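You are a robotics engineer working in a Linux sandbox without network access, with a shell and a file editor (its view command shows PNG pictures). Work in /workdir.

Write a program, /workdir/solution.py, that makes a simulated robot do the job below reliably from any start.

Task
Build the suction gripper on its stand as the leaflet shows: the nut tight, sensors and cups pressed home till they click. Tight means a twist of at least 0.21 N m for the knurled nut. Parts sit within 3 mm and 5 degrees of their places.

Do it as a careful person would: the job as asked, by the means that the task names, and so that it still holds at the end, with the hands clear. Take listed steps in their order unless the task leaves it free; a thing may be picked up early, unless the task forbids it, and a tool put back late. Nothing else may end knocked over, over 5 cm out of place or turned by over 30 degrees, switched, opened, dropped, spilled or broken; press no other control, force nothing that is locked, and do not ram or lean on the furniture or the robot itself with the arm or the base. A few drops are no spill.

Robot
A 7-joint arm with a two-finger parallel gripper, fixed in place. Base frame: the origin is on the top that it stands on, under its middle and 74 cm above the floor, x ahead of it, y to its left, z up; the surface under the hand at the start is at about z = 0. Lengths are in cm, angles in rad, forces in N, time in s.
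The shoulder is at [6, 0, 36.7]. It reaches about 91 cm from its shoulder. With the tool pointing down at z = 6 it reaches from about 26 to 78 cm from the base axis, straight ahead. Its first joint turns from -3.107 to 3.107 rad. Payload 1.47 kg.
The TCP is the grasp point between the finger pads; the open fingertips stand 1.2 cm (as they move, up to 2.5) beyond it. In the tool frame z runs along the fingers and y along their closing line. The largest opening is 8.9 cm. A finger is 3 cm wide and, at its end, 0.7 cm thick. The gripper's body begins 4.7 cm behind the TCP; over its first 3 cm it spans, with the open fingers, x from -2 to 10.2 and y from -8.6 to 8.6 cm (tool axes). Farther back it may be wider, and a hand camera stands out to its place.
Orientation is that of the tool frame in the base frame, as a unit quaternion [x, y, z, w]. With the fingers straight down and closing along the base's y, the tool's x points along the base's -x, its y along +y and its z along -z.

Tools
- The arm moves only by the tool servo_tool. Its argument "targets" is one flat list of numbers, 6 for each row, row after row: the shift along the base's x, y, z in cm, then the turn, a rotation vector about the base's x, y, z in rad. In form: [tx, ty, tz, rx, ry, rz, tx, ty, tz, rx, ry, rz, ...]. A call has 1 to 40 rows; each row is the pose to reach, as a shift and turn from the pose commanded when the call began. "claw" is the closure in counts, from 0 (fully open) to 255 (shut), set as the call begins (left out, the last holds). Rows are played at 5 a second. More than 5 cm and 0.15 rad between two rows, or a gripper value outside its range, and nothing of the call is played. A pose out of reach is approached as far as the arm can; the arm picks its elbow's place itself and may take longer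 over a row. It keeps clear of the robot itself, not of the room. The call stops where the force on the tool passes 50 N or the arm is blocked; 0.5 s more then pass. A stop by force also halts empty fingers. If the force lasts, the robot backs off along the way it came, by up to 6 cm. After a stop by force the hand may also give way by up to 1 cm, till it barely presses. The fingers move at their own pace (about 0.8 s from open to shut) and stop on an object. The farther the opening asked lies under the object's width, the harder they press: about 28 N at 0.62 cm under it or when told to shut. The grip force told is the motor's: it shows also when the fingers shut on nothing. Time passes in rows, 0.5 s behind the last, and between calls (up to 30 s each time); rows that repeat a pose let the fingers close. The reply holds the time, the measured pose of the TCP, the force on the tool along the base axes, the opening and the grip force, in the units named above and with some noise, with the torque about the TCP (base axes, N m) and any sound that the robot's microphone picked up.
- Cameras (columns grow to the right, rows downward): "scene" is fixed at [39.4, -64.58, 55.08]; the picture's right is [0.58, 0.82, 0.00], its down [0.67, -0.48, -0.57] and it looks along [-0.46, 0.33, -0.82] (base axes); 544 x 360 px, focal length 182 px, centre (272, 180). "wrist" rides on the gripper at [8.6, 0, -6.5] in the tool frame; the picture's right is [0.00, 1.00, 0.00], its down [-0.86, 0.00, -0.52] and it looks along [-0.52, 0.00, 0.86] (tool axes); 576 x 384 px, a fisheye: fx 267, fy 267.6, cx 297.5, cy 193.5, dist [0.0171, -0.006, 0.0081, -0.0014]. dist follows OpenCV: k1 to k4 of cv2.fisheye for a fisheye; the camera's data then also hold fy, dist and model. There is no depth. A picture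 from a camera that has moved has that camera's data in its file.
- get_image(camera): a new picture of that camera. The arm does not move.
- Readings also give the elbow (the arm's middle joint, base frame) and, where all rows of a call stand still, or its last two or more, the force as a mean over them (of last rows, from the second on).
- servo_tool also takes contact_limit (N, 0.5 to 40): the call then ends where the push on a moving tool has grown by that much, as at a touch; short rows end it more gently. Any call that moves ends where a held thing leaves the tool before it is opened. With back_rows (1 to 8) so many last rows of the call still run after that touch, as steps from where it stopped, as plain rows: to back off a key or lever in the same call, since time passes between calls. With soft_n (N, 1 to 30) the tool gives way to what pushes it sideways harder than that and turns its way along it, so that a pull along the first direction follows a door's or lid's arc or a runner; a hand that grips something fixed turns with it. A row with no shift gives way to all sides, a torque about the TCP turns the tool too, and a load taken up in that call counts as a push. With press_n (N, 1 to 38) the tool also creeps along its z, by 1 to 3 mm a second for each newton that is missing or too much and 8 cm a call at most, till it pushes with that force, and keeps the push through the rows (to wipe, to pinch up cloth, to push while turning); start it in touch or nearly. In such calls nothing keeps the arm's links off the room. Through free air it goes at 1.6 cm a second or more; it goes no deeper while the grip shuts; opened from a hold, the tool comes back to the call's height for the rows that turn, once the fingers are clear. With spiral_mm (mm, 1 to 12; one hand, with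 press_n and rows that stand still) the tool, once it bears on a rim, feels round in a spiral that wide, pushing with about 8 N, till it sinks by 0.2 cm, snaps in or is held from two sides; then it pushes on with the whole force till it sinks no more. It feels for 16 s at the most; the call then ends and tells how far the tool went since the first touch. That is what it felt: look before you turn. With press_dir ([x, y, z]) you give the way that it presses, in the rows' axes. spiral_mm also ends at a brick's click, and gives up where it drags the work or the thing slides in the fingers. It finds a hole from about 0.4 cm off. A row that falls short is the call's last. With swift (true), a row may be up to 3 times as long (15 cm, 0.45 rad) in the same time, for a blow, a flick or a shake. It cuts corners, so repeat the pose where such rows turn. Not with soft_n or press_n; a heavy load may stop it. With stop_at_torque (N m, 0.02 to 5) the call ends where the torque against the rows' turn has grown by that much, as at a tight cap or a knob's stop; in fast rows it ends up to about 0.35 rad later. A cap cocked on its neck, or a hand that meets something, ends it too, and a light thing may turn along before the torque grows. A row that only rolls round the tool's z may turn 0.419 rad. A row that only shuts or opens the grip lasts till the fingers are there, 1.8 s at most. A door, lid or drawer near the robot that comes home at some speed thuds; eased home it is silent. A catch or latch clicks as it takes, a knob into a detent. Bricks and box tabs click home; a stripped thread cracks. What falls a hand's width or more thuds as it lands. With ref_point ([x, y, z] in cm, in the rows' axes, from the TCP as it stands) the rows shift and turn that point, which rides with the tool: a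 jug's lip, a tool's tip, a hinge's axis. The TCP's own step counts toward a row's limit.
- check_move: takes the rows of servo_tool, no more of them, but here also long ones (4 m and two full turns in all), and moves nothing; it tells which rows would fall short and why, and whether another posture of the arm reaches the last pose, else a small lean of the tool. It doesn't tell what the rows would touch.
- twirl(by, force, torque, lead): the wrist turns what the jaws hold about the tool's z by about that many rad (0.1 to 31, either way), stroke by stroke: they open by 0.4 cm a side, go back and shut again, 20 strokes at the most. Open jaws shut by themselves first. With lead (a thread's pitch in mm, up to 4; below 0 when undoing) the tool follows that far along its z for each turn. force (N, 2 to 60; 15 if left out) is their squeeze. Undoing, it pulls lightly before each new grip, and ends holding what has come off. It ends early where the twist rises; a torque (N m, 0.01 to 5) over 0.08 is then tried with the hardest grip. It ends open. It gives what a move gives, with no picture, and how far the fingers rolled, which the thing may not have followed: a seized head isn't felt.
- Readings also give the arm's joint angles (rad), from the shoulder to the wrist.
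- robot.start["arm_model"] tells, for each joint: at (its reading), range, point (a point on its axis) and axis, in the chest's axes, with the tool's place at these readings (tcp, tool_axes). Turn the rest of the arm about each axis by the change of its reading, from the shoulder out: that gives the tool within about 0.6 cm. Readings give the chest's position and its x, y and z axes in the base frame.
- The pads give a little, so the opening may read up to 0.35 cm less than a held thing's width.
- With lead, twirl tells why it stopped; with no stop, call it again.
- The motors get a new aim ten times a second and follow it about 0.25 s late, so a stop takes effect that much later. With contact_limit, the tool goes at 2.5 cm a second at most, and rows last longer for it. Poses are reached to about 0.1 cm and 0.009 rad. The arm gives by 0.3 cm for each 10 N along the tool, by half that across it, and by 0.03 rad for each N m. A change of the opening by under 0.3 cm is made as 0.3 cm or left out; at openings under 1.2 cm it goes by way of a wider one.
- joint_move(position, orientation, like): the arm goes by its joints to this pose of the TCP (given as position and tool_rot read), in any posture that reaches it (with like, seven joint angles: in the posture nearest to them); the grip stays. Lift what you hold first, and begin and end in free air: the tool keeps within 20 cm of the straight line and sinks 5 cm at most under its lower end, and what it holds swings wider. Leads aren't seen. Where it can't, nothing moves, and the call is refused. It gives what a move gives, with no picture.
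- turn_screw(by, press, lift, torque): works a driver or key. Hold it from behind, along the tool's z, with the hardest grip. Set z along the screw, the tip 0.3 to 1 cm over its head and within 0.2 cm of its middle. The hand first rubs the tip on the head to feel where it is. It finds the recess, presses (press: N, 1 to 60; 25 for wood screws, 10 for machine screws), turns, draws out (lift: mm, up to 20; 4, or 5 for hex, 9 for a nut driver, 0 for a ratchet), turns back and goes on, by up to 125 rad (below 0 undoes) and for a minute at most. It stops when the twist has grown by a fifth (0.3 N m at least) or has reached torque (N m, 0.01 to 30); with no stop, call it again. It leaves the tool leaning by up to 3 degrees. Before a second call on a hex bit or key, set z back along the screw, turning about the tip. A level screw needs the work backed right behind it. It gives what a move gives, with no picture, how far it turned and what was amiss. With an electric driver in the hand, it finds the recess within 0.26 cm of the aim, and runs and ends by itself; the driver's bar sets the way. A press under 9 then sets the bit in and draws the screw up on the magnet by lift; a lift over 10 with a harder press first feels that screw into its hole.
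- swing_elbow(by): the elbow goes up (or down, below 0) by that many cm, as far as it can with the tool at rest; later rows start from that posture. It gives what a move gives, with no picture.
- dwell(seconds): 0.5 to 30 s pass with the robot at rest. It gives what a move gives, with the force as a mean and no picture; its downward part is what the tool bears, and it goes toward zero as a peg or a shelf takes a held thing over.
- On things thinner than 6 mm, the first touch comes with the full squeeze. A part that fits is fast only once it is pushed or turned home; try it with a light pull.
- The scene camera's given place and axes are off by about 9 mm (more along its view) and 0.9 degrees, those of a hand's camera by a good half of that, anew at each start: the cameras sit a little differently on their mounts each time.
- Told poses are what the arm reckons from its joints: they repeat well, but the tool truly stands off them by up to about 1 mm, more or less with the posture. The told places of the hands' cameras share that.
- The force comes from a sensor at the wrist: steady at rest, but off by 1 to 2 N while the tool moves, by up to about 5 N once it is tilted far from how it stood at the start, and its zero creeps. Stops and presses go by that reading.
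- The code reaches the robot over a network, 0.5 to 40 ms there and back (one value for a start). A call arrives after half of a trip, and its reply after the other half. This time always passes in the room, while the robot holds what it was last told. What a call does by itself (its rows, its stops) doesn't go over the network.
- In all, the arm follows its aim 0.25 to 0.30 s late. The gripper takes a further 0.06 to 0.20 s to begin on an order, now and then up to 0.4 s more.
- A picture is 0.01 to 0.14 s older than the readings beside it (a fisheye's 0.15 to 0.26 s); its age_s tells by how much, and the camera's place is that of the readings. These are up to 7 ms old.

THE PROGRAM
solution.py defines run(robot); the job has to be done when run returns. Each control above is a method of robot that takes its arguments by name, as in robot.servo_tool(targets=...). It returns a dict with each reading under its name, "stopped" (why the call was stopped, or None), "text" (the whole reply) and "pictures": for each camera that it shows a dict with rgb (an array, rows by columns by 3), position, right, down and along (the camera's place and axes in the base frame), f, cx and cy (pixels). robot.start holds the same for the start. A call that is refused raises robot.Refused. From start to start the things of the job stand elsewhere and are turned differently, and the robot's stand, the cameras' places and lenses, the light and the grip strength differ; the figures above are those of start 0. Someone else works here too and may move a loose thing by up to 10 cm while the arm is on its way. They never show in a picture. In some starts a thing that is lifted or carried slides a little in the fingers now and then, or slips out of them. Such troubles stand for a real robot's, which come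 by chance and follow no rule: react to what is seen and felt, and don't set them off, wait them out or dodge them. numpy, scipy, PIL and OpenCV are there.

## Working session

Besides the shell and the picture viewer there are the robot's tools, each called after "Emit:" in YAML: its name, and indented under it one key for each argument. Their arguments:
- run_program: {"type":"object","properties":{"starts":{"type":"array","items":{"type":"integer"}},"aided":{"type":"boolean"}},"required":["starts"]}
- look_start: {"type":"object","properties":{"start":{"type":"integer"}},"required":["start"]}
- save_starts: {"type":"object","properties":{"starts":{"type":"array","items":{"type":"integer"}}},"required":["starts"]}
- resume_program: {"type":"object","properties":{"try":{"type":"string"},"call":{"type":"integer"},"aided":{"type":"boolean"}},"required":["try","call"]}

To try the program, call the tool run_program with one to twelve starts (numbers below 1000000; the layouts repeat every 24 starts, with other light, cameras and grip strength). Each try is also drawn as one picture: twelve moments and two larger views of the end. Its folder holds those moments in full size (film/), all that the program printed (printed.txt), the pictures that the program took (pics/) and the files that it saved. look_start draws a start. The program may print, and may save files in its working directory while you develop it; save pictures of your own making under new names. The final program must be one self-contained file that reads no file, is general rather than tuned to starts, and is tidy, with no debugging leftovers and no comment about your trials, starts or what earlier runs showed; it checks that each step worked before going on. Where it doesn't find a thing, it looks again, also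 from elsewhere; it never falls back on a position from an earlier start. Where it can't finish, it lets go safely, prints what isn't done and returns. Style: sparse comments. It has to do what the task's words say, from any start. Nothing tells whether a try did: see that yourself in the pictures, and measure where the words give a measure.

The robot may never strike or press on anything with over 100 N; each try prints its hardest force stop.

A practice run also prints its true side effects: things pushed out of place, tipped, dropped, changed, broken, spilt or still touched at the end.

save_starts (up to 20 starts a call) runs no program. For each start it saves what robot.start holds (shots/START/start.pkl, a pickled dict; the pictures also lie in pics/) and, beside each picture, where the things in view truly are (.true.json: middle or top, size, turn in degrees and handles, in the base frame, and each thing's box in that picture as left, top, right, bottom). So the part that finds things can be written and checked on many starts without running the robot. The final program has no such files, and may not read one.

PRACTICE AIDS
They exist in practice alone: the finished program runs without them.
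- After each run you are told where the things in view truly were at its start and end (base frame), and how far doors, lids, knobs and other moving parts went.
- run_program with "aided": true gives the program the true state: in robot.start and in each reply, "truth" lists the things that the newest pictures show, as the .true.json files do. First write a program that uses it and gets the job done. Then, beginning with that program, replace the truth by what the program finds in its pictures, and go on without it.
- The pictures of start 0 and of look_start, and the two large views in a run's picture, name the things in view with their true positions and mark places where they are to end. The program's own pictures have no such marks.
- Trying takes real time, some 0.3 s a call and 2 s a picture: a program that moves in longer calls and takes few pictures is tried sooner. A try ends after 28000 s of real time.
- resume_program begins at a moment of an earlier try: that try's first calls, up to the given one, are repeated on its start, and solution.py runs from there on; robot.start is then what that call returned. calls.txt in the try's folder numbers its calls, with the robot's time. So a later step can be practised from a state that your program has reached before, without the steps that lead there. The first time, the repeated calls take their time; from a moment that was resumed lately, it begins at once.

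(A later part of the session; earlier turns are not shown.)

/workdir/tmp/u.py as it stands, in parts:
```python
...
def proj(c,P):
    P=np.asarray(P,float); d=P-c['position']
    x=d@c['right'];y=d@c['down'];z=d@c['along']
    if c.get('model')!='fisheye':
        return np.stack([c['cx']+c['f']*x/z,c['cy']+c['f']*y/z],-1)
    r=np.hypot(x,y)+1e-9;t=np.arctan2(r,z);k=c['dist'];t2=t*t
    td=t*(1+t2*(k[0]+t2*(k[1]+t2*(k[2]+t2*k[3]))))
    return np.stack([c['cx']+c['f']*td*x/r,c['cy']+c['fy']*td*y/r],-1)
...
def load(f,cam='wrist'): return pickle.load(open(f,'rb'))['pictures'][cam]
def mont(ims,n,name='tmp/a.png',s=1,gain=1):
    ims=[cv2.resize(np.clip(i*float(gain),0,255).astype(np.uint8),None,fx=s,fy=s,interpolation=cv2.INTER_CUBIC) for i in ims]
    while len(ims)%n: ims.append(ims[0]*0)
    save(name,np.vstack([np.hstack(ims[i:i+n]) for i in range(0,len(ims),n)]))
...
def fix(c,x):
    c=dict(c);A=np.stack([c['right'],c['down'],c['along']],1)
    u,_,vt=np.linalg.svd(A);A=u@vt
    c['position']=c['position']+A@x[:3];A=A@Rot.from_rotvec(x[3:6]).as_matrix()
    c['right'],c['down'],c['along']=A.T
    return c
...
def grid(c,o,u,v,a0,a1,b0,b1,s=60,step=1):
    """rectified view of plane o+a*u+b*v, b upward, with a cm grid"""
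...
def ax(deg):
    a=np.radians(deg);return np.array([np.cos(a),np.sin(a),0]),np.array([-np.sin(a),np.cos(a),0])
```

View /workdir/tmp/a.png

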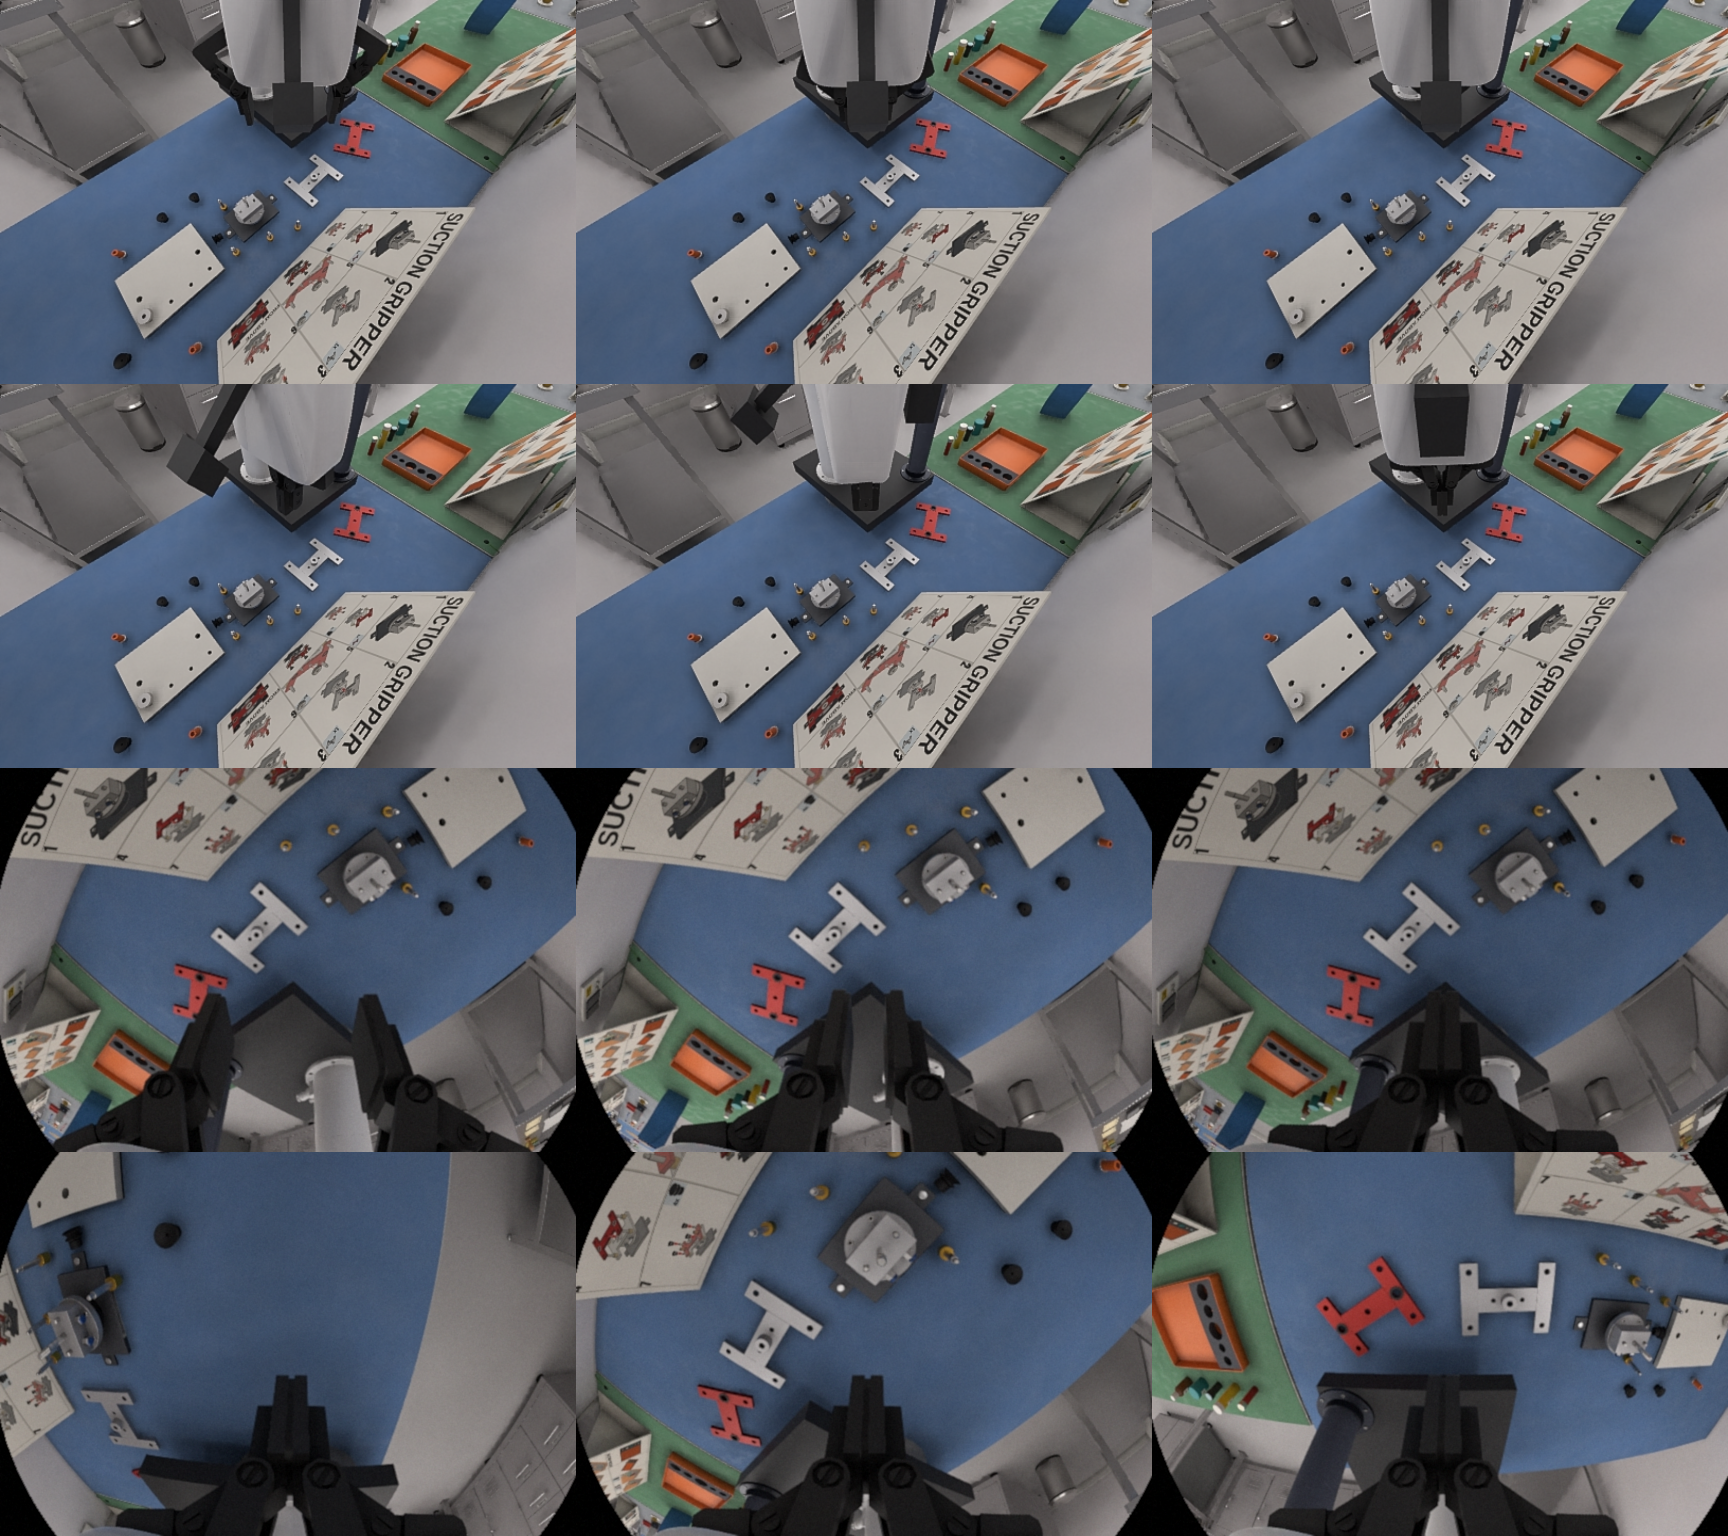

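```bash
cd /workdir; rm tmp/a.png; cat > tmp/t.py <<'E'
import sys; sys.path.insert(0,'tmp')
from u import *
D='runs/010_start9';x=np.zeros(6);L=lambda n,D=D:fix(load(f'{D}/{n}.pkl'),x)
def down(yaw):
    c, s = np.cos(yaw), np.sin(yaw)
    return np.array([[c, s, 0], [s, -c, 0], [0, 0, -1.0]])
p=np.array([25.62,33.86,36]);h=np.arctan2(.3443,.3088)
c=L('w1');R=down(h);print(R.T@(c['position']-p),R.T@c['along'],R.T@c['down'],R.T@c['right'])
ims=[]
R=down(h-np.pi/2);ims.append(grid(load(f'{D}/s2.pkl','scene'),p,R[:,0],-R[:,2],-7,13,-4,16,30))
R=down(h);ims.append(grid(load(f'{D}/f0.pkl','scene'),p,R[:,1],-R[:,2],-10,10,-4,16,30))
ims.append(grid(L('plate2'),[0,0,10],*ax(0),-25,20,-20,25,600/45,5))
for n in ('w1','w3','w4'):
    ims.append(grid(L(n),p+R[:,0]*1.5,R[:,1],-R[:,2],-5,5,-3.5,6.5,60))
mont(ims,3,gain=1.8)
E
python3 tmp/t.py
```

```text
[ 8.55121389 -0.20085053 -6.49      ] [-0.51912286  0.00291355  0.85469466] [-8.54698914e-01 -4.75617750e-04 -5.19123819e-01] [ 0.00110598  0.99999564 -0.00273711]
```

View /workdir/tmp/a.png

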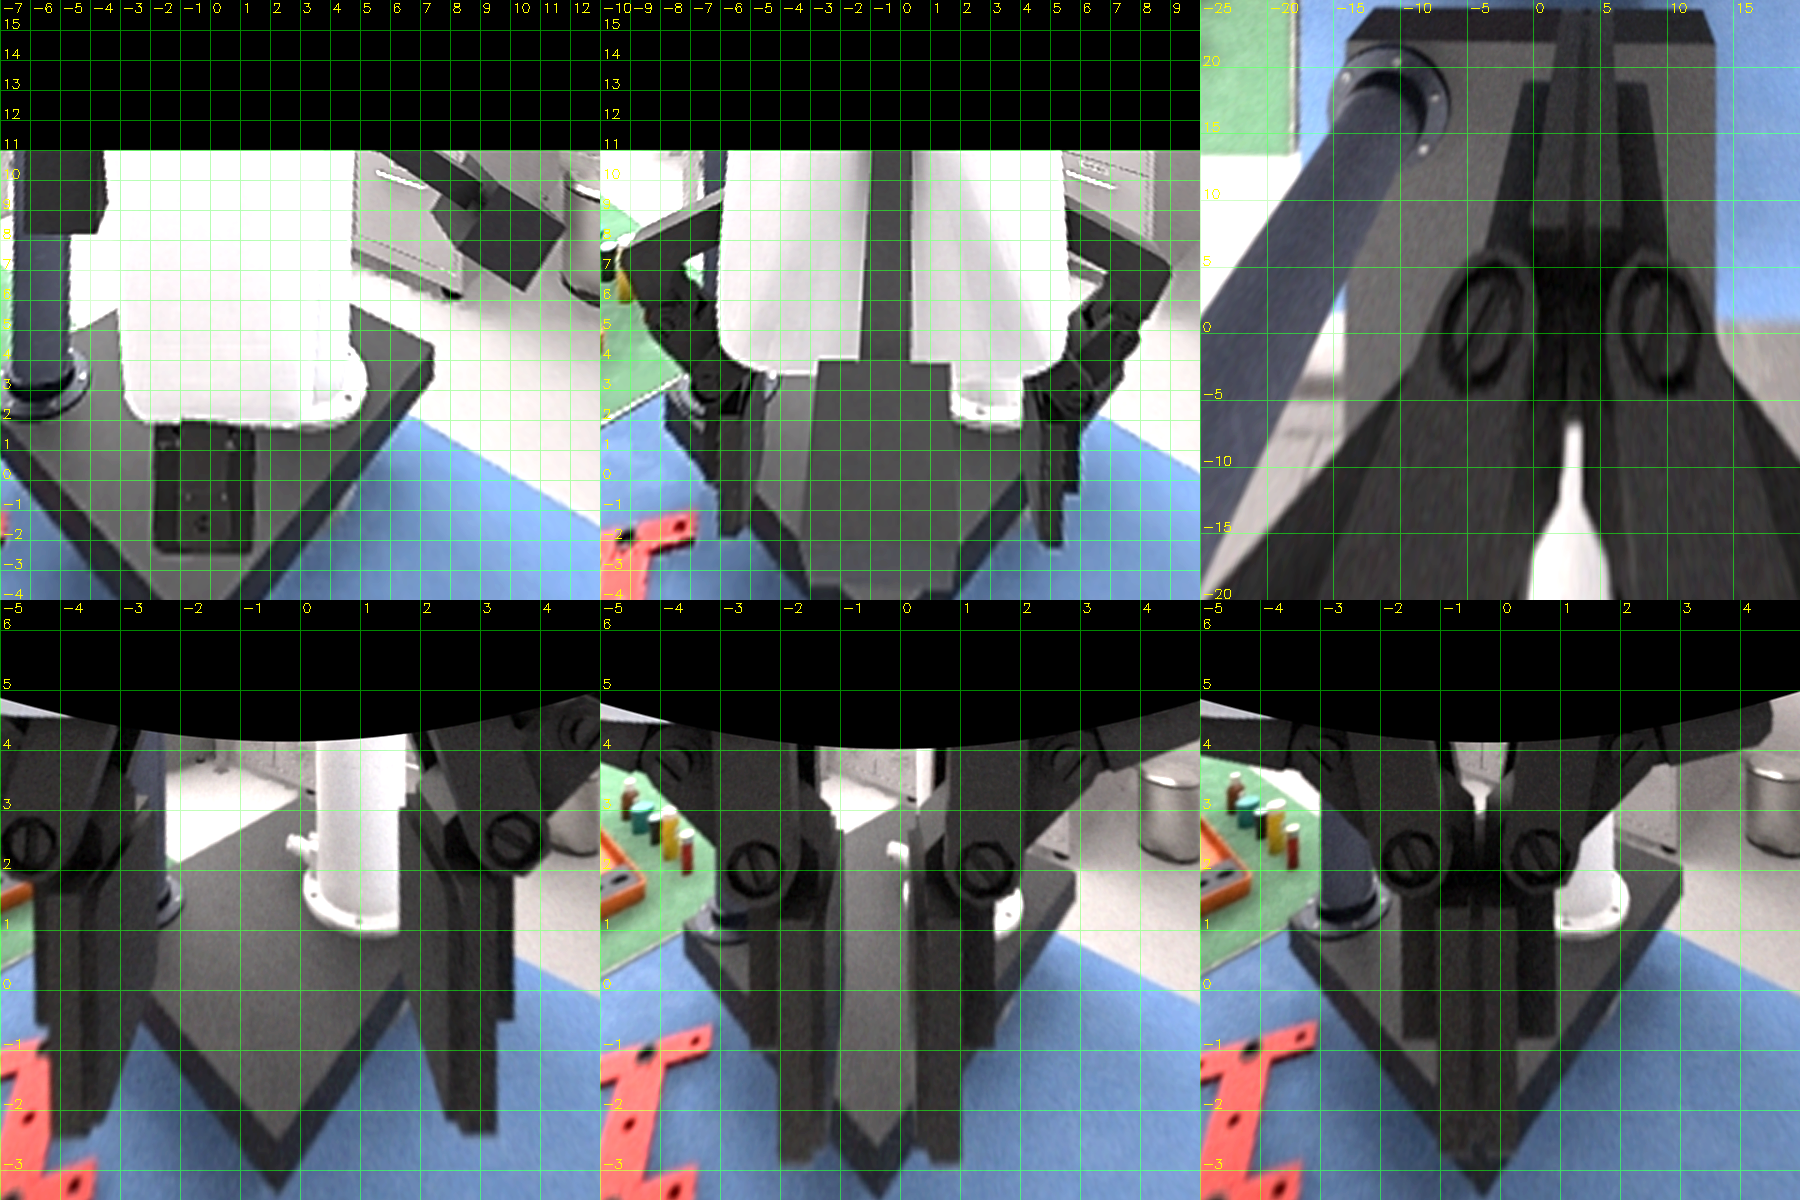

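```bash
cd /workdir; cat > tmp/t.py <<'E'
import sys,json; sys.path.insert(0,'tmp')
from u import *
for s in range(24):
    d=pickle.load(open(f'shots/{s}/start.pkl','rb'));c=d['pictures']['wrist']
    R=Rot.from_quat(d['tool_rot']).as_matrix();p=np.array(d['position'])
    out=[]
    for cam in ('wrist','scene'):
        c2=d['pictures'][cam];im=c2['rgb'].astype(float);l=np.log(im+6)
        bl=(l[...,2]-l[...,0]>.4)&(l[...,2]-l[...,1]>.12)
        tb=np.median(im[bl],0);o=f'tb{tb.astype(int)}'
        T=json.load(open(f'shots/{s}/pics/000_{cam}.true.json'))['things']
        if cam=='wrist':
          for t in T:
            if t['name']=='parts holder':
                q=proj(c2,np.array(t['centre'])+[0,0,.8]).astype(int);o+=f" hold{np.median(im[q[1]-8:q[1]+8,q[0]-8:q[0]+8],(0,1)).astype(int)}"
          for n,z in (('suction cup',0),('board sensor',.7),('cup stem',-1.6)):
            v=[]
            for t in T:
              if t['name']==n:
                b=t['box'];pa=im[max(b[1]-3,0):b[3]+3,max(b[0]-3,0):b[2]+3].reshape(-1,3)
                f={'suction cup':-pa.sum(1),'board sensor':pa[:,0]-pa[:,2],'cup stem':pa[:,1]-pa[:,2]}[n]
                v.append(pa[np.argsort(-f)[:25]].mean(0))
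            if v: o+=f" {n[:3]}{np.median(v,0).astype(int)}"
        out.append(o)
    print(s,(R.T@(c['position']-p)).round(2),(R.T@c['along']).round(3),c['f'],c['cx'],c['cy'],*out)
E
python3 tmp/t.py
```

```text
0 [ 8.75  0.06 -6.46] [-0.517  0.002  0.856] 267.0 297.5 193.5 tb[ 83  99 130] hold[194 174 166] suc[11 10 13] boa[160  73  37] cup[94 74 44] tb[ 84 103 135]
1 [ 8.54  0.   -6.48] [-0.518  0.001  0.855] 267.0 297.5 193.5 tb[ 61  81 110] hold[148 148 144] suc[12 13 16] boa[108  52  28] cup[68 58 35] tb[ 53  73 100]
2 [ 8.76  0.06 -6.46] [-0.518 -0.002  0.856] 267.0 297.5 193.5 tb[ 77  95 119] hold[173 158 142] suc[17 15 16] boa[147  71  40] cup[138 113  62] tb[ 85 105 132]
3 [ 8.52 -0.03 -6.47] [-0.518  0.001  0.855] 267.0 297.5 193.5 tb[ 67  83 104] hold[166 155 142] suc[10 10 12] boa[112  71  58] cup[130  99  50] tb[62 78 98]
4 [ 8.48  0.06 -6.33] [-0.518  0.001  0.856] 267.0 297.5 193.5 tb[ 71  95 130] suc[13 16 22] boa[112  56  32] cup[77 67 39] tb[ 69  91 123]
5 [ 8.71  0.13 -6.46] [-0.517  0.001  0.856] 267.0 297.5 193.5 tb[ 64  80 102] suc[16 16 16] boa[105  51  31] cup[71 59 39] tb[63 77 99]
6 [ 8.76  0.02 -6.45] [-0.518 -0.     0.855] 267.0 297.5 193.5 tb[ 81 111 155] hold[182 188 194] suc[24 27 33] boa[119  62  40] cup[84 75 51] tb[ 78 102 139]
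7 [ 8.6   0.09 -6.44] [-0.515  0.001  0.857] 267.0 297.5 193.5 tb[ 87 114 147] hold[189 186 175] suc[15 17 21] boa[160  89  48] cup[109  90  45] tb[ 72  95 128]
8 [ 8.7  -0.13 -6.42] [-0.52  -0.     0.854] 267.0 297.5 193.5 tb[ 80 103 143] suc[14 17 22] boa[138  73  50] cup[122 101  60] tb[ 80 105 142]Traceback (most recent call last):
  File "/workdir/tmp/t.py", line 20, in <module>
    b=t['box'];pa=im[max(b[1]-3,0):b[3]+3,max(b[0]-3,0):b[2]+3].reshape(-1,3)
      ~^^^^^^^
KeyError: 'box'
```

```bash
cd /workdir; cat > src/10_geometry.py <<'E'
"""Builds the suction gripper on its stand. Lengths are in cm, angles in rad, poses are 4 x 4."""
import itertools
from functools import lru_cache

import cv2
import numpy as np
from scipy import ndimage
from scipy.spatial.transform import Rotation

X, Y, Z = np.eye(3)


# ---------------------------------------------------------------- geometry

def unit(v):
    return v / (np.linalg.norm(v, axis=-1, keepdims=True) + 1e-12)


def wrap(a):
    return (a + np.pi) % (2 * np.pi) - np.pi


def heading(v):
    return np.arctan2(v[1], v[0])


def angle(a, b):
    return np.arccos(np.clip(unit(a) @ unit(b), -1, 1))


def pose(at=(0, 0, 0), turn=(0, 0, 0)):
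    T = np.eye(4)
    T[:3, :3] = cv2.Rodrigues(np.array(turn, float))[0]
    T[:3, 3] = at
    return T


def from_axes(at, x, z):
    z = unit(np.asarray(z, float))
    y = unit(np.cross(z, x))
    T = np.eye(4)
    T[:3] = np.column_stack([np.cross(y, z), y, z, at])
    return T


def inv(T):
    return np.linalg.inv(T)


def apply(T, P):
    return np.asarray(P, float) @ T[:3, :3].T + T[:3, 3]


def shifted(T, d):
    return pose(d) @ T


def turn_between(A, B):
    return Rotation.from_matrix(B[:3, :3] @ A[:3, :3].T).as_rotvec()


def ring(r, z=0.0, n=24, at=(0, 0)):
    a = (np.arange(n) + 0.5) * 2 * np.pi / n
    return np.column_stack([at[0] + r * np.cos(a), at[1] + r * np.sin(a), np.full(n, z)])


# ---------------------------------------------------------------- shapes

STEEL, DARK, RED, BRASS, WHITE, SLATE = range(6)
# The mix of R, G and B in which each material stands out; steel can be lighter or darker than its ground.
CONTRAST = np.array([[0.6, 0.4, 0], [-0.33, -0.33, -0.34], [1, -0.5, -0.5], [0.5, 0.5, -1], [0.6, 0.4, 0],
                     [0, -0.3, -0.7]])


def box(material, x, y, z):
    lo, hi = np.array([sorted(x), sorted(y), sorted(z)]).T
    return [[*(lo + hi) / 2, *(hi - lo) / 2, 0, 0, material]]


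def lathe(material, *profile, at=(0, 0)):
    return [[*at, (z0 + z1) / 2, (r0 + r1) / 2, (r0 + r1) / 2, (z1 - z0) / 2, 1, (r1 - r0) / (z1 - z0), material]
            for (r0, z0), (r1, z1) in zip(profile, profile[1:]) if z1 > z0]


def disc(material, r, z0, z1, at=(0, 0)):
    return lathe(material, (r, z0), (r, z1), at=at)


class Shape:
    """Boxes and upright cones, with round marks (x, y, z, radius, material) on their top faces."""

    def __init__(self, solids, marks=(), pitch=0.5):
        s = np.array(solids, float)
        self.mid, self.half, self.round, self.slope = s[:, :3], s[:, 3:6], s[:, 6] > 0, s[:, 7]
        self.material = s[:, 8].astype(int)
        self.marks, self.pitch = marks, pitch
        reach = self.half + np.outer(abs(self.slope) * self.half[:, 2], [1, 1, 0])
        self.lo, self.hi = (self.mid - reach).min(0), (self.mid + reach).max(0)
        self.centre = (self.lo + self.hi) / 2

    def distances(self, P):
        q = P[:, None, :] - self.mid
        d = abs(q) - self.half
        r = self.round
        level = np.clip(q[:, r, 2], -self.half[r, 2], self.half[r, 2])
        d[:, r, 0] = np.hypot(q[:, r, 0], q[:, r, 1]) - self.half[r, 0] - self.slope[r] * level
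        d[:, r, 1] = -99
        return np.linalg.norm(np.maximum(d, 0), axis=2) + np.minimum(d.max(2), 0)

    @lru_cache(64)
    def skin(self):
        """Points all over the surface."""
        out = []
        for mid, half, is_round, slope in zip(self.mid, self.half, self.round, self.slope):
            step = max(0.4, min(half.min(), 1.5))
            ticks = [np.linspace(-h, h, int(np.ceil(2 * h / step)) + 1) for h in half]
            if is_round:
                out += [mid + ring(half[0] + slope * z, z, 12) for z in ticks[2]]
            else:
                P = np.stack(np.meshgrid(*ticks), -1).reshape(-1, 3)
                out.append(mid + P[(abs(P) > half - 1e-6).any(1)])
        return np.vstack(out)

    @lru_cache(64)
    def creases(self):
        """Points on the sharp edges: rows of point, both faces' normals and material."""
        rows = []
        for mid, half, is_round, slope, material in zip(self.mid, self.half, self.round, self.slope, self.material):
            if is_round:
                for s in (-1, 1):
                    r = half[0] + s * slope * half[2]
                    for n in ring(1, n=max(12, int(2 * np.pi * r / self.pitch))):
                        rows.append([*(mid + r * n + s * half[2] * Z), *(s * Z), *unit(n - slope * Z), material])
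                continue
            for k, s, t in itertools.product(range(3), (-1, 1), (-1, 1)):
                along, a, b = np.roll(np.eye(3), -k, 0)
                n = max(1, int(2 * half[k] / self.pitch))
                for u in (np.arange(n) + 0.5) * 2 / n - 1:
                    rows.append([*(mid + half * (u * along + s * a + t * b)), *(s * a), *(t * b), material])
        return np.array(rows)

    def contour(self, eye):
        """Outline as seen from eye: points, tangents, outward directions, materials, and which are marks."""
        c = self.creases()
        P, a, b = c[:, :3], c[:, 3:6], c[:, 6:9]
        keep = ((eye - P) * a).sum(1) * ((eye - P) * b).sum(1) < 0
        rows = [np.column_stack([P, np.cross(a, b), a + b, c[:, 9], np.zeros(len(c))])[keep]]
        for i in np.flatnonzero(self.round):
            e, r, h, slope = eye - self.mid[i], self.half[i, 0], self.half[i, 2], self.slope[i]
            k = (r + slope * e[2]) / (np.hypot(e[0], e[1]) + 1e-9)
            count = max(1, int(2 * np.hypot(h, h * slope) / self.pitch))
            for side in (-1, 1) if abs(k) < 1 else ():
                t = heading(e) + side * np.arccos(k)
                n = np.array([np.cos(t), np.sin(t), 0])
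                rows += [[*(self.mid[i] + (r + slope * z) * n + z * Z), *(Z + slope * n), *(n - slope * Z),
                          self.material[i], 0] for z in ((np.arange(count) + 0.5) * 2 / count - 1) * h]
        for x, y, z, r, material in self.marks:
            if unit(eye - (x, y, z))[2] > 0.3:
                rows += [[*((x, y, z) + r * n), -n[1], n[0], 0, *n, material, 1] for n in ring(1, n=12)]
        rows = np.vstack(rows)
        P, tangent = rows[:, :3], unit(rows[:, 3:6])
        out = unit(np.cross(tangent, eye - P))
        out *= np.sign((out * rows[:, 6:9]).sum(1))[:, None]
        return P, tangent, out, rows[:, 9].astype(int), rows[:, 10] > 0


def h_frame(material, thick):
    return (box(material, (-4.3, 4.3), (-1.8, 1.8), (0, thick))
            + box(material, (4.3, 6.7), (-5.45, 5.45), (0, thick))
            + box(material, (-6.7, -4.3), (-5.45, 5.45), (0, thick)))


CORNERS = [(x, y) for x in (-5.5, 5.5) for y in (-4.2, 4.2)]
GROMMETS = [(-5.5, 0), (5.5, 0)]
BLOCK_TOP = 6.2
HOLDER_TOP = 1.6
SHAPES = {
    'stand': Shape(box(SLATE, (-6, 6), (-4.5, 4.5), (0, 1)) + box(SLATE, (-8.2, 8.2), (-1.2, 1.2), (0, 0.5))
                   + disc(DARK, 2.4, 1, 2.8) + disc(STEEL, 3.7, 2.8, 3.6)
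                   + box(STEEL, (-3, 3), (-1.9, 1.9), (3.6, BLOCK_TOP))
                   + box(STEEL, (-1.9, 1.9), (-3.1, -1.9), (4.4, 5.5)) + disc(STEEL, 0.4, BLOCK_TOP, 10.7),
                   [(x, 0, 0.8, 0.47, WHITE) for x in (-7.15, 7.15)]),
    'holder': Shape(box(DARK, (-10, 10), (-7.5, 7.5), (0, 0.4)) + box(WHITE, (-10, 10), (-7.5, 7.5), (0.4, HOLDER_TOP)),
                    pitch=1.0),
    'leaflet': Shape(box(WHITE, (-21, 21), (0, 29.7), (-0.3, 0)), pitch=1.5),
    'carrier': Shape(h_frame(STEEL, 1.0) + disc(STEEL, 1.1, 1.0, 2.4),
                     [(x, y, 1.0, 0.44, DARK) for x, y in CORNERS] + [(0, 0, 2.4, 0.46, DARK)]),
    'guide': Shape(h_frame(RED, 0.8), [(x, y, 0.8, 0.47, DARK) for x, y in CORNERS + [(0, 0)]]),
    'stem': Shape(disc(STEEL, 0.4, 0, 0.95) + disc(BRASS, 0.8, 0.95, 2.3) + disc(STEEL, 0.4, 2.3, 5.5)
                  + disc(STEEL, 0.28, 5.5, 6.3), pitch=0.2),
    'sensor': Shape(disc(STEEL, 0.6, 0, 1.1) + disc(STEEL, 0.95, 1.1, 1.4) + disc(RED, 0.7, 1.4, 3.95), pitch=0.2),
    'cup': Shape(lathe(DARK, (0.83, 0), (0.83, 1.0), (1.13, 1.35), (0.8, 1.7), (1.28, 2.1), (1.28, 2.2)), pitch=0.2),
    'nut': Shape(disc(STEEL, 0.9, 0, 0.4) + disc(STEEL, 1.38, 0.4, 1.5), [(0, 0, 1.5, 0.42, DARK)], pitch=0.2),
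    'plinth': Shape(box(DARK, (-14.5, 14), (-9, 22), (7.3, 10)) + disc(DARK, 10, 0, 7.3)
                    + disc(WHITE, 7, 10, 45, (6, 0)) + disc(DARK, 4, 10, 90, (-11, 17))),
    'wall': Shape(box(WHITE, (0, 20), (-200, 200), (-10, 200))),
}


def tip_depth(width):
    """How far the fingertips stand beyond the TCP; they move on an arc."""
    return np.sqrt(5.5 ** 2 - (width / 2 - 0.9) ** 2) - 3.0


@lru_cache(64)
def hand_shape(width):
    g, tip = width / 2, tip_depth(width)
    solids = (box(WHITE, (-3.8, 3.8), (-5.3, 5.3), (-16, -6.5)) + box(WHITE, (-5, 5), (-5, 5), (-30, -16))
              + box(DARK, (-6.6, -3.8), (-2.5, 2.5), (-16, -9)) + box(DARK, (3.8, 8), (-0.9, 0.9), (-15, -9)))
    for s in (-1, 1):
        for inner, outer, back, front in ((0, 0.7, 1.9, 0), (0, 1.3, 4.2, 1.9), (0, 2.0, 5.6, 4.2), (0, 3.3, 6.5, 5.6),
                                          (0, min(5.0, 8.7 - g), 10, 6.5)):
            solids += box(DARK, (-1.52, 1.52), (s * (g + inner), s * (g + outer)), (tip - back, tip - front))
    return Shape(solids)


CAMERA_CASE = Shape(box(DARK, (7, 10.3), (-1.9, 1.9), (-10.5, -5.3)) + box(DARK, (7, 11.9), (-1.9, 1.9), (-10.5, -7)))


class Body:
    def __init__(self, kind, T, shape=None):
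        self.kind, self.T, self.shape = kind, T, shape or SHAPES[kind]
        self.score = 0.0

    @property
    def centre(self):
        return apply(self.T, self.shape.centre)

    @property
    def axis(self):
        return self.T[:3, 2]

    def near(self, P, within):
        """Indices of the points that may lie within that distance, and their distances to each solid."""
        q = (P - self.T[:3, 3]) @ self.T[:3, :3]
        i = np.flatnonzero(((q > self.shape.lo - within) & (q < self.shape.hi + within)).all(1))
        return i, self.shape.distances(q[i])

    def gap(self, P, within=2.5):
        i, d = self.near(P, within)
        return min(d.min(), within) if len(i) else within
E
cat > src/20_vision.py <<'E'


# ---------------------------------------------------------------- pictures

class View:
    """A picture, with the tool's pose and the hand's opening when it was taken."""

    def __init__(self, picture, tool=None, width=None, mount=None):
        self.data, self.tool = picture, tool
        self.rgb = np.asarray(picture['rgb'], np.float32)
        self.told = from_axes(picture['position'], picture['right'], picture['along'])
        self.T = self.told if mount is None else self.told @ mount
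        self.hand = None if tool is None else Body('hand', tool, hand_shape(round(width, 1)))
        self.masks = None

    @property
    def eye(self):
        return self.T[:3, 3]

    def project(self, P, T=None):
        T, c = self.T if T is None else T, self.data
        q = (P - T[:3, 3]) @ T[:3, :3]
        r = np.hypot(q[..., 0], q[..., 1]) + 1e-9
        if c.get('model') == 'fisheye':
            t = np.arctan2(r, q[..., 2])
            k, t2 = c['dist'], np.minimum(t * t, 2.0)
            scale = t * (1 + t2 * (k[0] + t2 * (k[1] + t2 * (k[2] + t2 * k[3])))) / r
        else:
            scale = 1 / np.maximum(q[..., 2], 1e-3)
        return np.stack([c['cx'] + c['f'] * scale * q[..., 0], c['cy'] + c.get('fy', c['f']) * scale * q[..., 1]], -1)

    def inside(self, uv, border=4):
        c, (h, w) = self.data, self.rgb.shape[:2]
        u, v = uv[..., 0], uv[..., 1]
        ok = (u > border) & (u < w - 1 - border) & (v > border) & (v < h - 1 - border)
        if c.get('model') == 'fisheye':
            ok &= np.hypot(u - c['cx'], v - c['cy']) < 1.07 * c['f'] - border
        return ok

    def sample(self, image, uv):
        return cv2.remap(image, uv.astype(np.float32), None, cv2.INTER_LINEAR)

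    def outline(self, body, others):
        """The visible outline of a body: points and tangents in its frame, picture normals, materials."""
        P, tangent, out, material, is_mark = body.shape.contour(apply(inv(body.T), self.eye))
        W = apply(body.T, P)
        uv = self.project(W)
        i = np.flatnonzero(self.inside(uv, 6))
        lift = np.where(is_mark[i, None], 0.12 * Z, 0.05 * out[i])
        start = apply(body.T, P[i] + lift)
        ray = unit(start - self.eye)
        steps = np.sinh(np.linspace(-2.9, 2.4, 60)) * 1.6
        steps = np.maximum(steps, 2 - np.linalg.norm(start - self.eye, axis=1)[:, None])
        line = (start[:, None] + steps[..., None] * ray[:, None]).reshape(-1, 3)
        row, ahead = np.repeat(np.arange(len(i)), steps.shape[1]), steps.ravel() < 0.01
        lost = np.zeros(len(i), bool)
        for other in [body] + [b for b in others if b is not body] + ([self.hand] if self.hand else []):
            margin = 0 if other is body else 0.2 if other is self.hand else 0.03
            j, d = other.near(line, margin + 0.01)
            same = (other.shape.material == material[i][row[j], None]) & ~is_mark[i][row[j], None]
            lost[row[j][((d < margin) & (ahead[j, None] | same)).any(1)]] = True
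        i = i[~lost & (W[i, 2] > -0.3)]
        along = unit(self.project(apply(body.T, P[i] + 0.02 * tangent[i])) - uv[i])
        normal = along[:, ::-1] * (1, -1)
        normal *= np.sign(((self.project(apply(body.T, P[i] + 0.02 * out[i])) - uv[i]) * normal).sum(1))[:, None]
        return P[i], normal, material[i]

    def find_edges(self, uv, normal, material, span):
        """The likeliest edge across each outline point: its offset in px and its strength."""
        s = np.arange(-2 * span - 3, 2 * span + 4) / 2
        along = normal[:, ::-1] * (1, -1)
        colour = sum(self.sample(self.rgb, (uv + k * along)[:, None] + s[:, None] * normal[:, None])
                     for k in (-1, 0, 1)) / 3
        drop = colour[:, :-4] - colour[:, 4:]
        step = (drop * CONTRAST[material][:, None]).sum(2)
        steel = material == STEEL
        step[steel] = np.linalg.norm(drop[steel], axis=2) / 1.7
        s = s[2:-2]
        peak = (step[:, 1:-1] >= step[:, :-2]) & (step[:, 1:-1] >= step[:, 2:])
        weighed = np.sqrt(np.maximum(step[:, 1:-1], 0)) * peak * np.exp(-0.5 * (s[1:-1] / (0.8 * span)) ** 2)
        k, n = weighed.argmax(1) + 1, np.arange(len(uv))
        a, b, c = step[n, k - 1], step[n, k], step[n, k + 1]
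        offset = s[k] + 0.25 * np.clip((a - c) / np.minimum(a - 2 * b + c, -1e-6), -1, 1)
        return offset, np.where(weighed.max(1) > 0, b, 0)


def solve(residuals, spread, weights, scale, start=None):
    """Robust Gauss-Newton; spread is the prior deviation of each unknown from zero."""
    spread = np.asarray(spread, float)
    x = np.zeros(len(spread)) if start is None else np.array(start, float)
    free = np.flatnonzero(spread > 0)
    r = residuals(x)
    J = np.column_stack([(residuals(x + 1e-4 * np.eye(len(x))[k]) - r) / 1e-4 for k in free])
    prior, dx = np.diag(spread[free] ** -2.0), np.zeros(len(free))
    for _ in range(5):
        w = weights / (1 + ((r + J @ dx) / scale) ** 2) ** 2
        dx = -np.linalg.solve(J.T @ (w[:, None] * J) + prior, J.T @ (w * r) + prior @ x[free])
    x[free] += dx
    return x


class Match:
    """The edges that a view shows along a body's outline."""

    def __init__(self, view, body, others):
        self.view, self.body = view, body
        self.P, self.normal, self.material = view.outline(body, others)

    def search(self, span):
        uv = self.view.project(apply(self.body.T, self.P))
        self.offset, strength = self.view.find_edges(uv, self.normal, self.material, span)
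        self.found = uv + self.offset[:, None] * self.normal
        self.weight = np.clip((strength - 4) / 16, 0, 1)

    def misses(self, T, camera=None):
        return ((self.view.project(apply(T, self.P), camera) - self.found) * self.normal).sum(1)


def matches(bodies, views, others):
    found = [Match(view, body, others) for body in bodies for view in views]
    return [m for m in found if len(m.P) >= 6]


def nudged(T, x, about, axes=np.eye(3)):
    """T after a shift x[:3] and a turn x[3:] about a point, both in the given axes."""
    return pose(about + axes @ x[:3], axes @ x[3:]) @ pose(-about) @ T


def support(found):
    """The share of the outline that lies on an edge of the right kind."""
    for m in found:
        m.search(2)
    hits = [m.weight / (1 + (m.offset / 0.8) ** 4) for m in found]
    return float(np.concatenate(hits).mean()) if hits else 0.0


def fit(body, views, others, spread, spans=(6, 4, 3, 2, 2), axes=np.eye(3), about=None):
    """Moves the body onto the edges in the views, as far as spread (3 shifts, 3 turns) allows."""
    T0, x, found = body.T, np.zeros(6), []
    about = body.centre if about is None else about
    for k, span in enumerate(spans):
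        if k in (0, len(spans) - 2):
            found = matches([body], views, others)
        if not found:
            break
        for m in found:
            m.search(span)
        x = solve(lambda x: np.concatenate([m.misses(nudged(T0, x, about, axes)) for m in found]), spread,
                  np.concatenate([m.weight for m in found]), span / 2, x)
        body.T = nudged(T0, x, about, axes)
    body.score, body.seen = support(found), sum(len(m.P) for m in found)
    return body


def calibrate(bodies, views, others, mount, spans=(8, 6, 4, 3, 2, 2)):
    """Fits the camera's true seat on the hand together with bodies that lie on the table."""
    x = np.r_[mount[:3, 3], turn_between(np.eye(4), mount), np.zeros(6 * len(bodies))]
    spread = np.r_[[0.6] * 3, [0.012] * 3, [2, 2, 0.02, 0, 0, 0.2] * len(bodies)]
    starts = [(b.T, b.centre) for b in bodies]

    def place(x):
        return {b: nudged(T, x[6 * k + 6:6 * k + 12], about) for k, (b, (T, about)) in enumerate(zip(bodies, starts))}

    def residuals(x):
        T, seat = place(x), pose(x[:3], x[3:6])
        return np.concatenate([m.misses(T[m.body], m.view.told @ seat) for m in found])

    for k, span in enumerate(spans):
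        if k in (0, len(spans) - 3):
            found = matches(bodies, views, others)
        for m in found:
            m.search(span)
        x = solve(residuals, spread, np.concatenate([m.weight for m in found]), span / 2, x)
        mount = pose(x[:3], x[3:6])
        for view in views:
            view.T = view.told @ mount
        for body, T in place(x).items():
            body.T = T
    return mount, support(found)
E
cat > tmp/dev.py <<'E'
import sys,glob,pickle,json,time
sys.path.insert(0,'/workdir/tmp')
from u import mont,save
for _f in sorted(glob.glob('/workdir/src/[1-8]*.py')): exec(compile(open(_f).read(),_f,'exec'))
MOUNT0=from_axes([8.6,0,-6.5],[0,1,0],[-.518,0,.855])
def oldview(f,mount=None,width=8.9):
    c=pickle.load(open(f,'rb'))['pictures']['wrist'];T=from_axes(c['position'],c['right'],c['along'])
    return View(c,T@inv(MOUNT0),width,mount)
def overlay(v,bodies,others=(),s=3,crop=None,gain=1.3):
    im=cv2.resize(np.clip(v.rgb*gain,0,255).astype(np.uint8),None,fx=s,fy=s,interpolation=cv2.INTER_CUBIC)
    for b in bodies:
        m=Match(v,b,list(others))
        if not len(m.P): continue
        m.search(2)
        for q,o,w in zip(v.project(apply(b.T,m.P)),m.offset,m.weight):
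            q=(q+.5)*s-.5
            cv2.circle(im,(int(round(q[0])),int(round(q[1]))),1,(0,255,0) if abs(o)<.8 and w>.5 else (255,0,255),-1)
    if crop is not None:
        c,r=crop;q=(v.project(np.asarray(c,float))+.5)*s
        im=cv2.getRectSubPix(im,(2*r,2*r),(float(q[0]),float(q[1])))
    return im
E
cat > tmp/t.py <<'E'
exec(open('tmp/dev.py').read())
D='runs/008_start7'
V={f.split('/')[-1][:-4]:oldview(f) for f in sorted(glob.glob(D+'/*.pkl'))}
yaw=lambda d:(0,0,np.radians(d))
stand=Body('stand',pose((39.85,28,0),yaw(45.3)));car=Body('carrier',pose((31.2,9.8,0),yaw(57)));hold=Body('holder',pose((56.9,43.5,0),yaw(45)));gd=Body('guide',pose((22.6,-6,0),yaw(44)))
al=[stand,car,hold,gd]
vs=[V[k] for k in V if k.startswith('stand')]
t=time.time();m,s=calibrate(al,vs,al,np.eye(4));print(time.time()-t,s,m[:3,3],turn_between(np.eye(4),m))
for b in al: print(b.kind,b.T[:3,3],np.degrees(heading(b.T[:3,0])))
for v in V.values(): v.T=v.told@m
mont([overlay(V[k],al,al,4,(stand.centre-2*Z,380)) for k in ('stand0','stand2','standl1','stands0','lying0','stand3')],3,s=.8)
E
python3 tmp/t.py
```

```text
0.6507270336151123 0.681116186167377 [-0.16715053 -0.23649573  0.99553431] [0.00335506 0.00021256 0.00292042]
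stand [ 3.99275379e+01  2.80611700e+01 -5.45391945e-03] 45.08933245154093
carrier [3.11935202e+01 9.88228001e+00 2.87062690e-03] 57.04329417849688
holder [5.68575596e+01 4.36598316e+01 6.00762307e-03] 45.11582925699946
guide [ 2.26148927e+01 -5.98006751e+00  2.39073367e-04] 44.20259702276709
```

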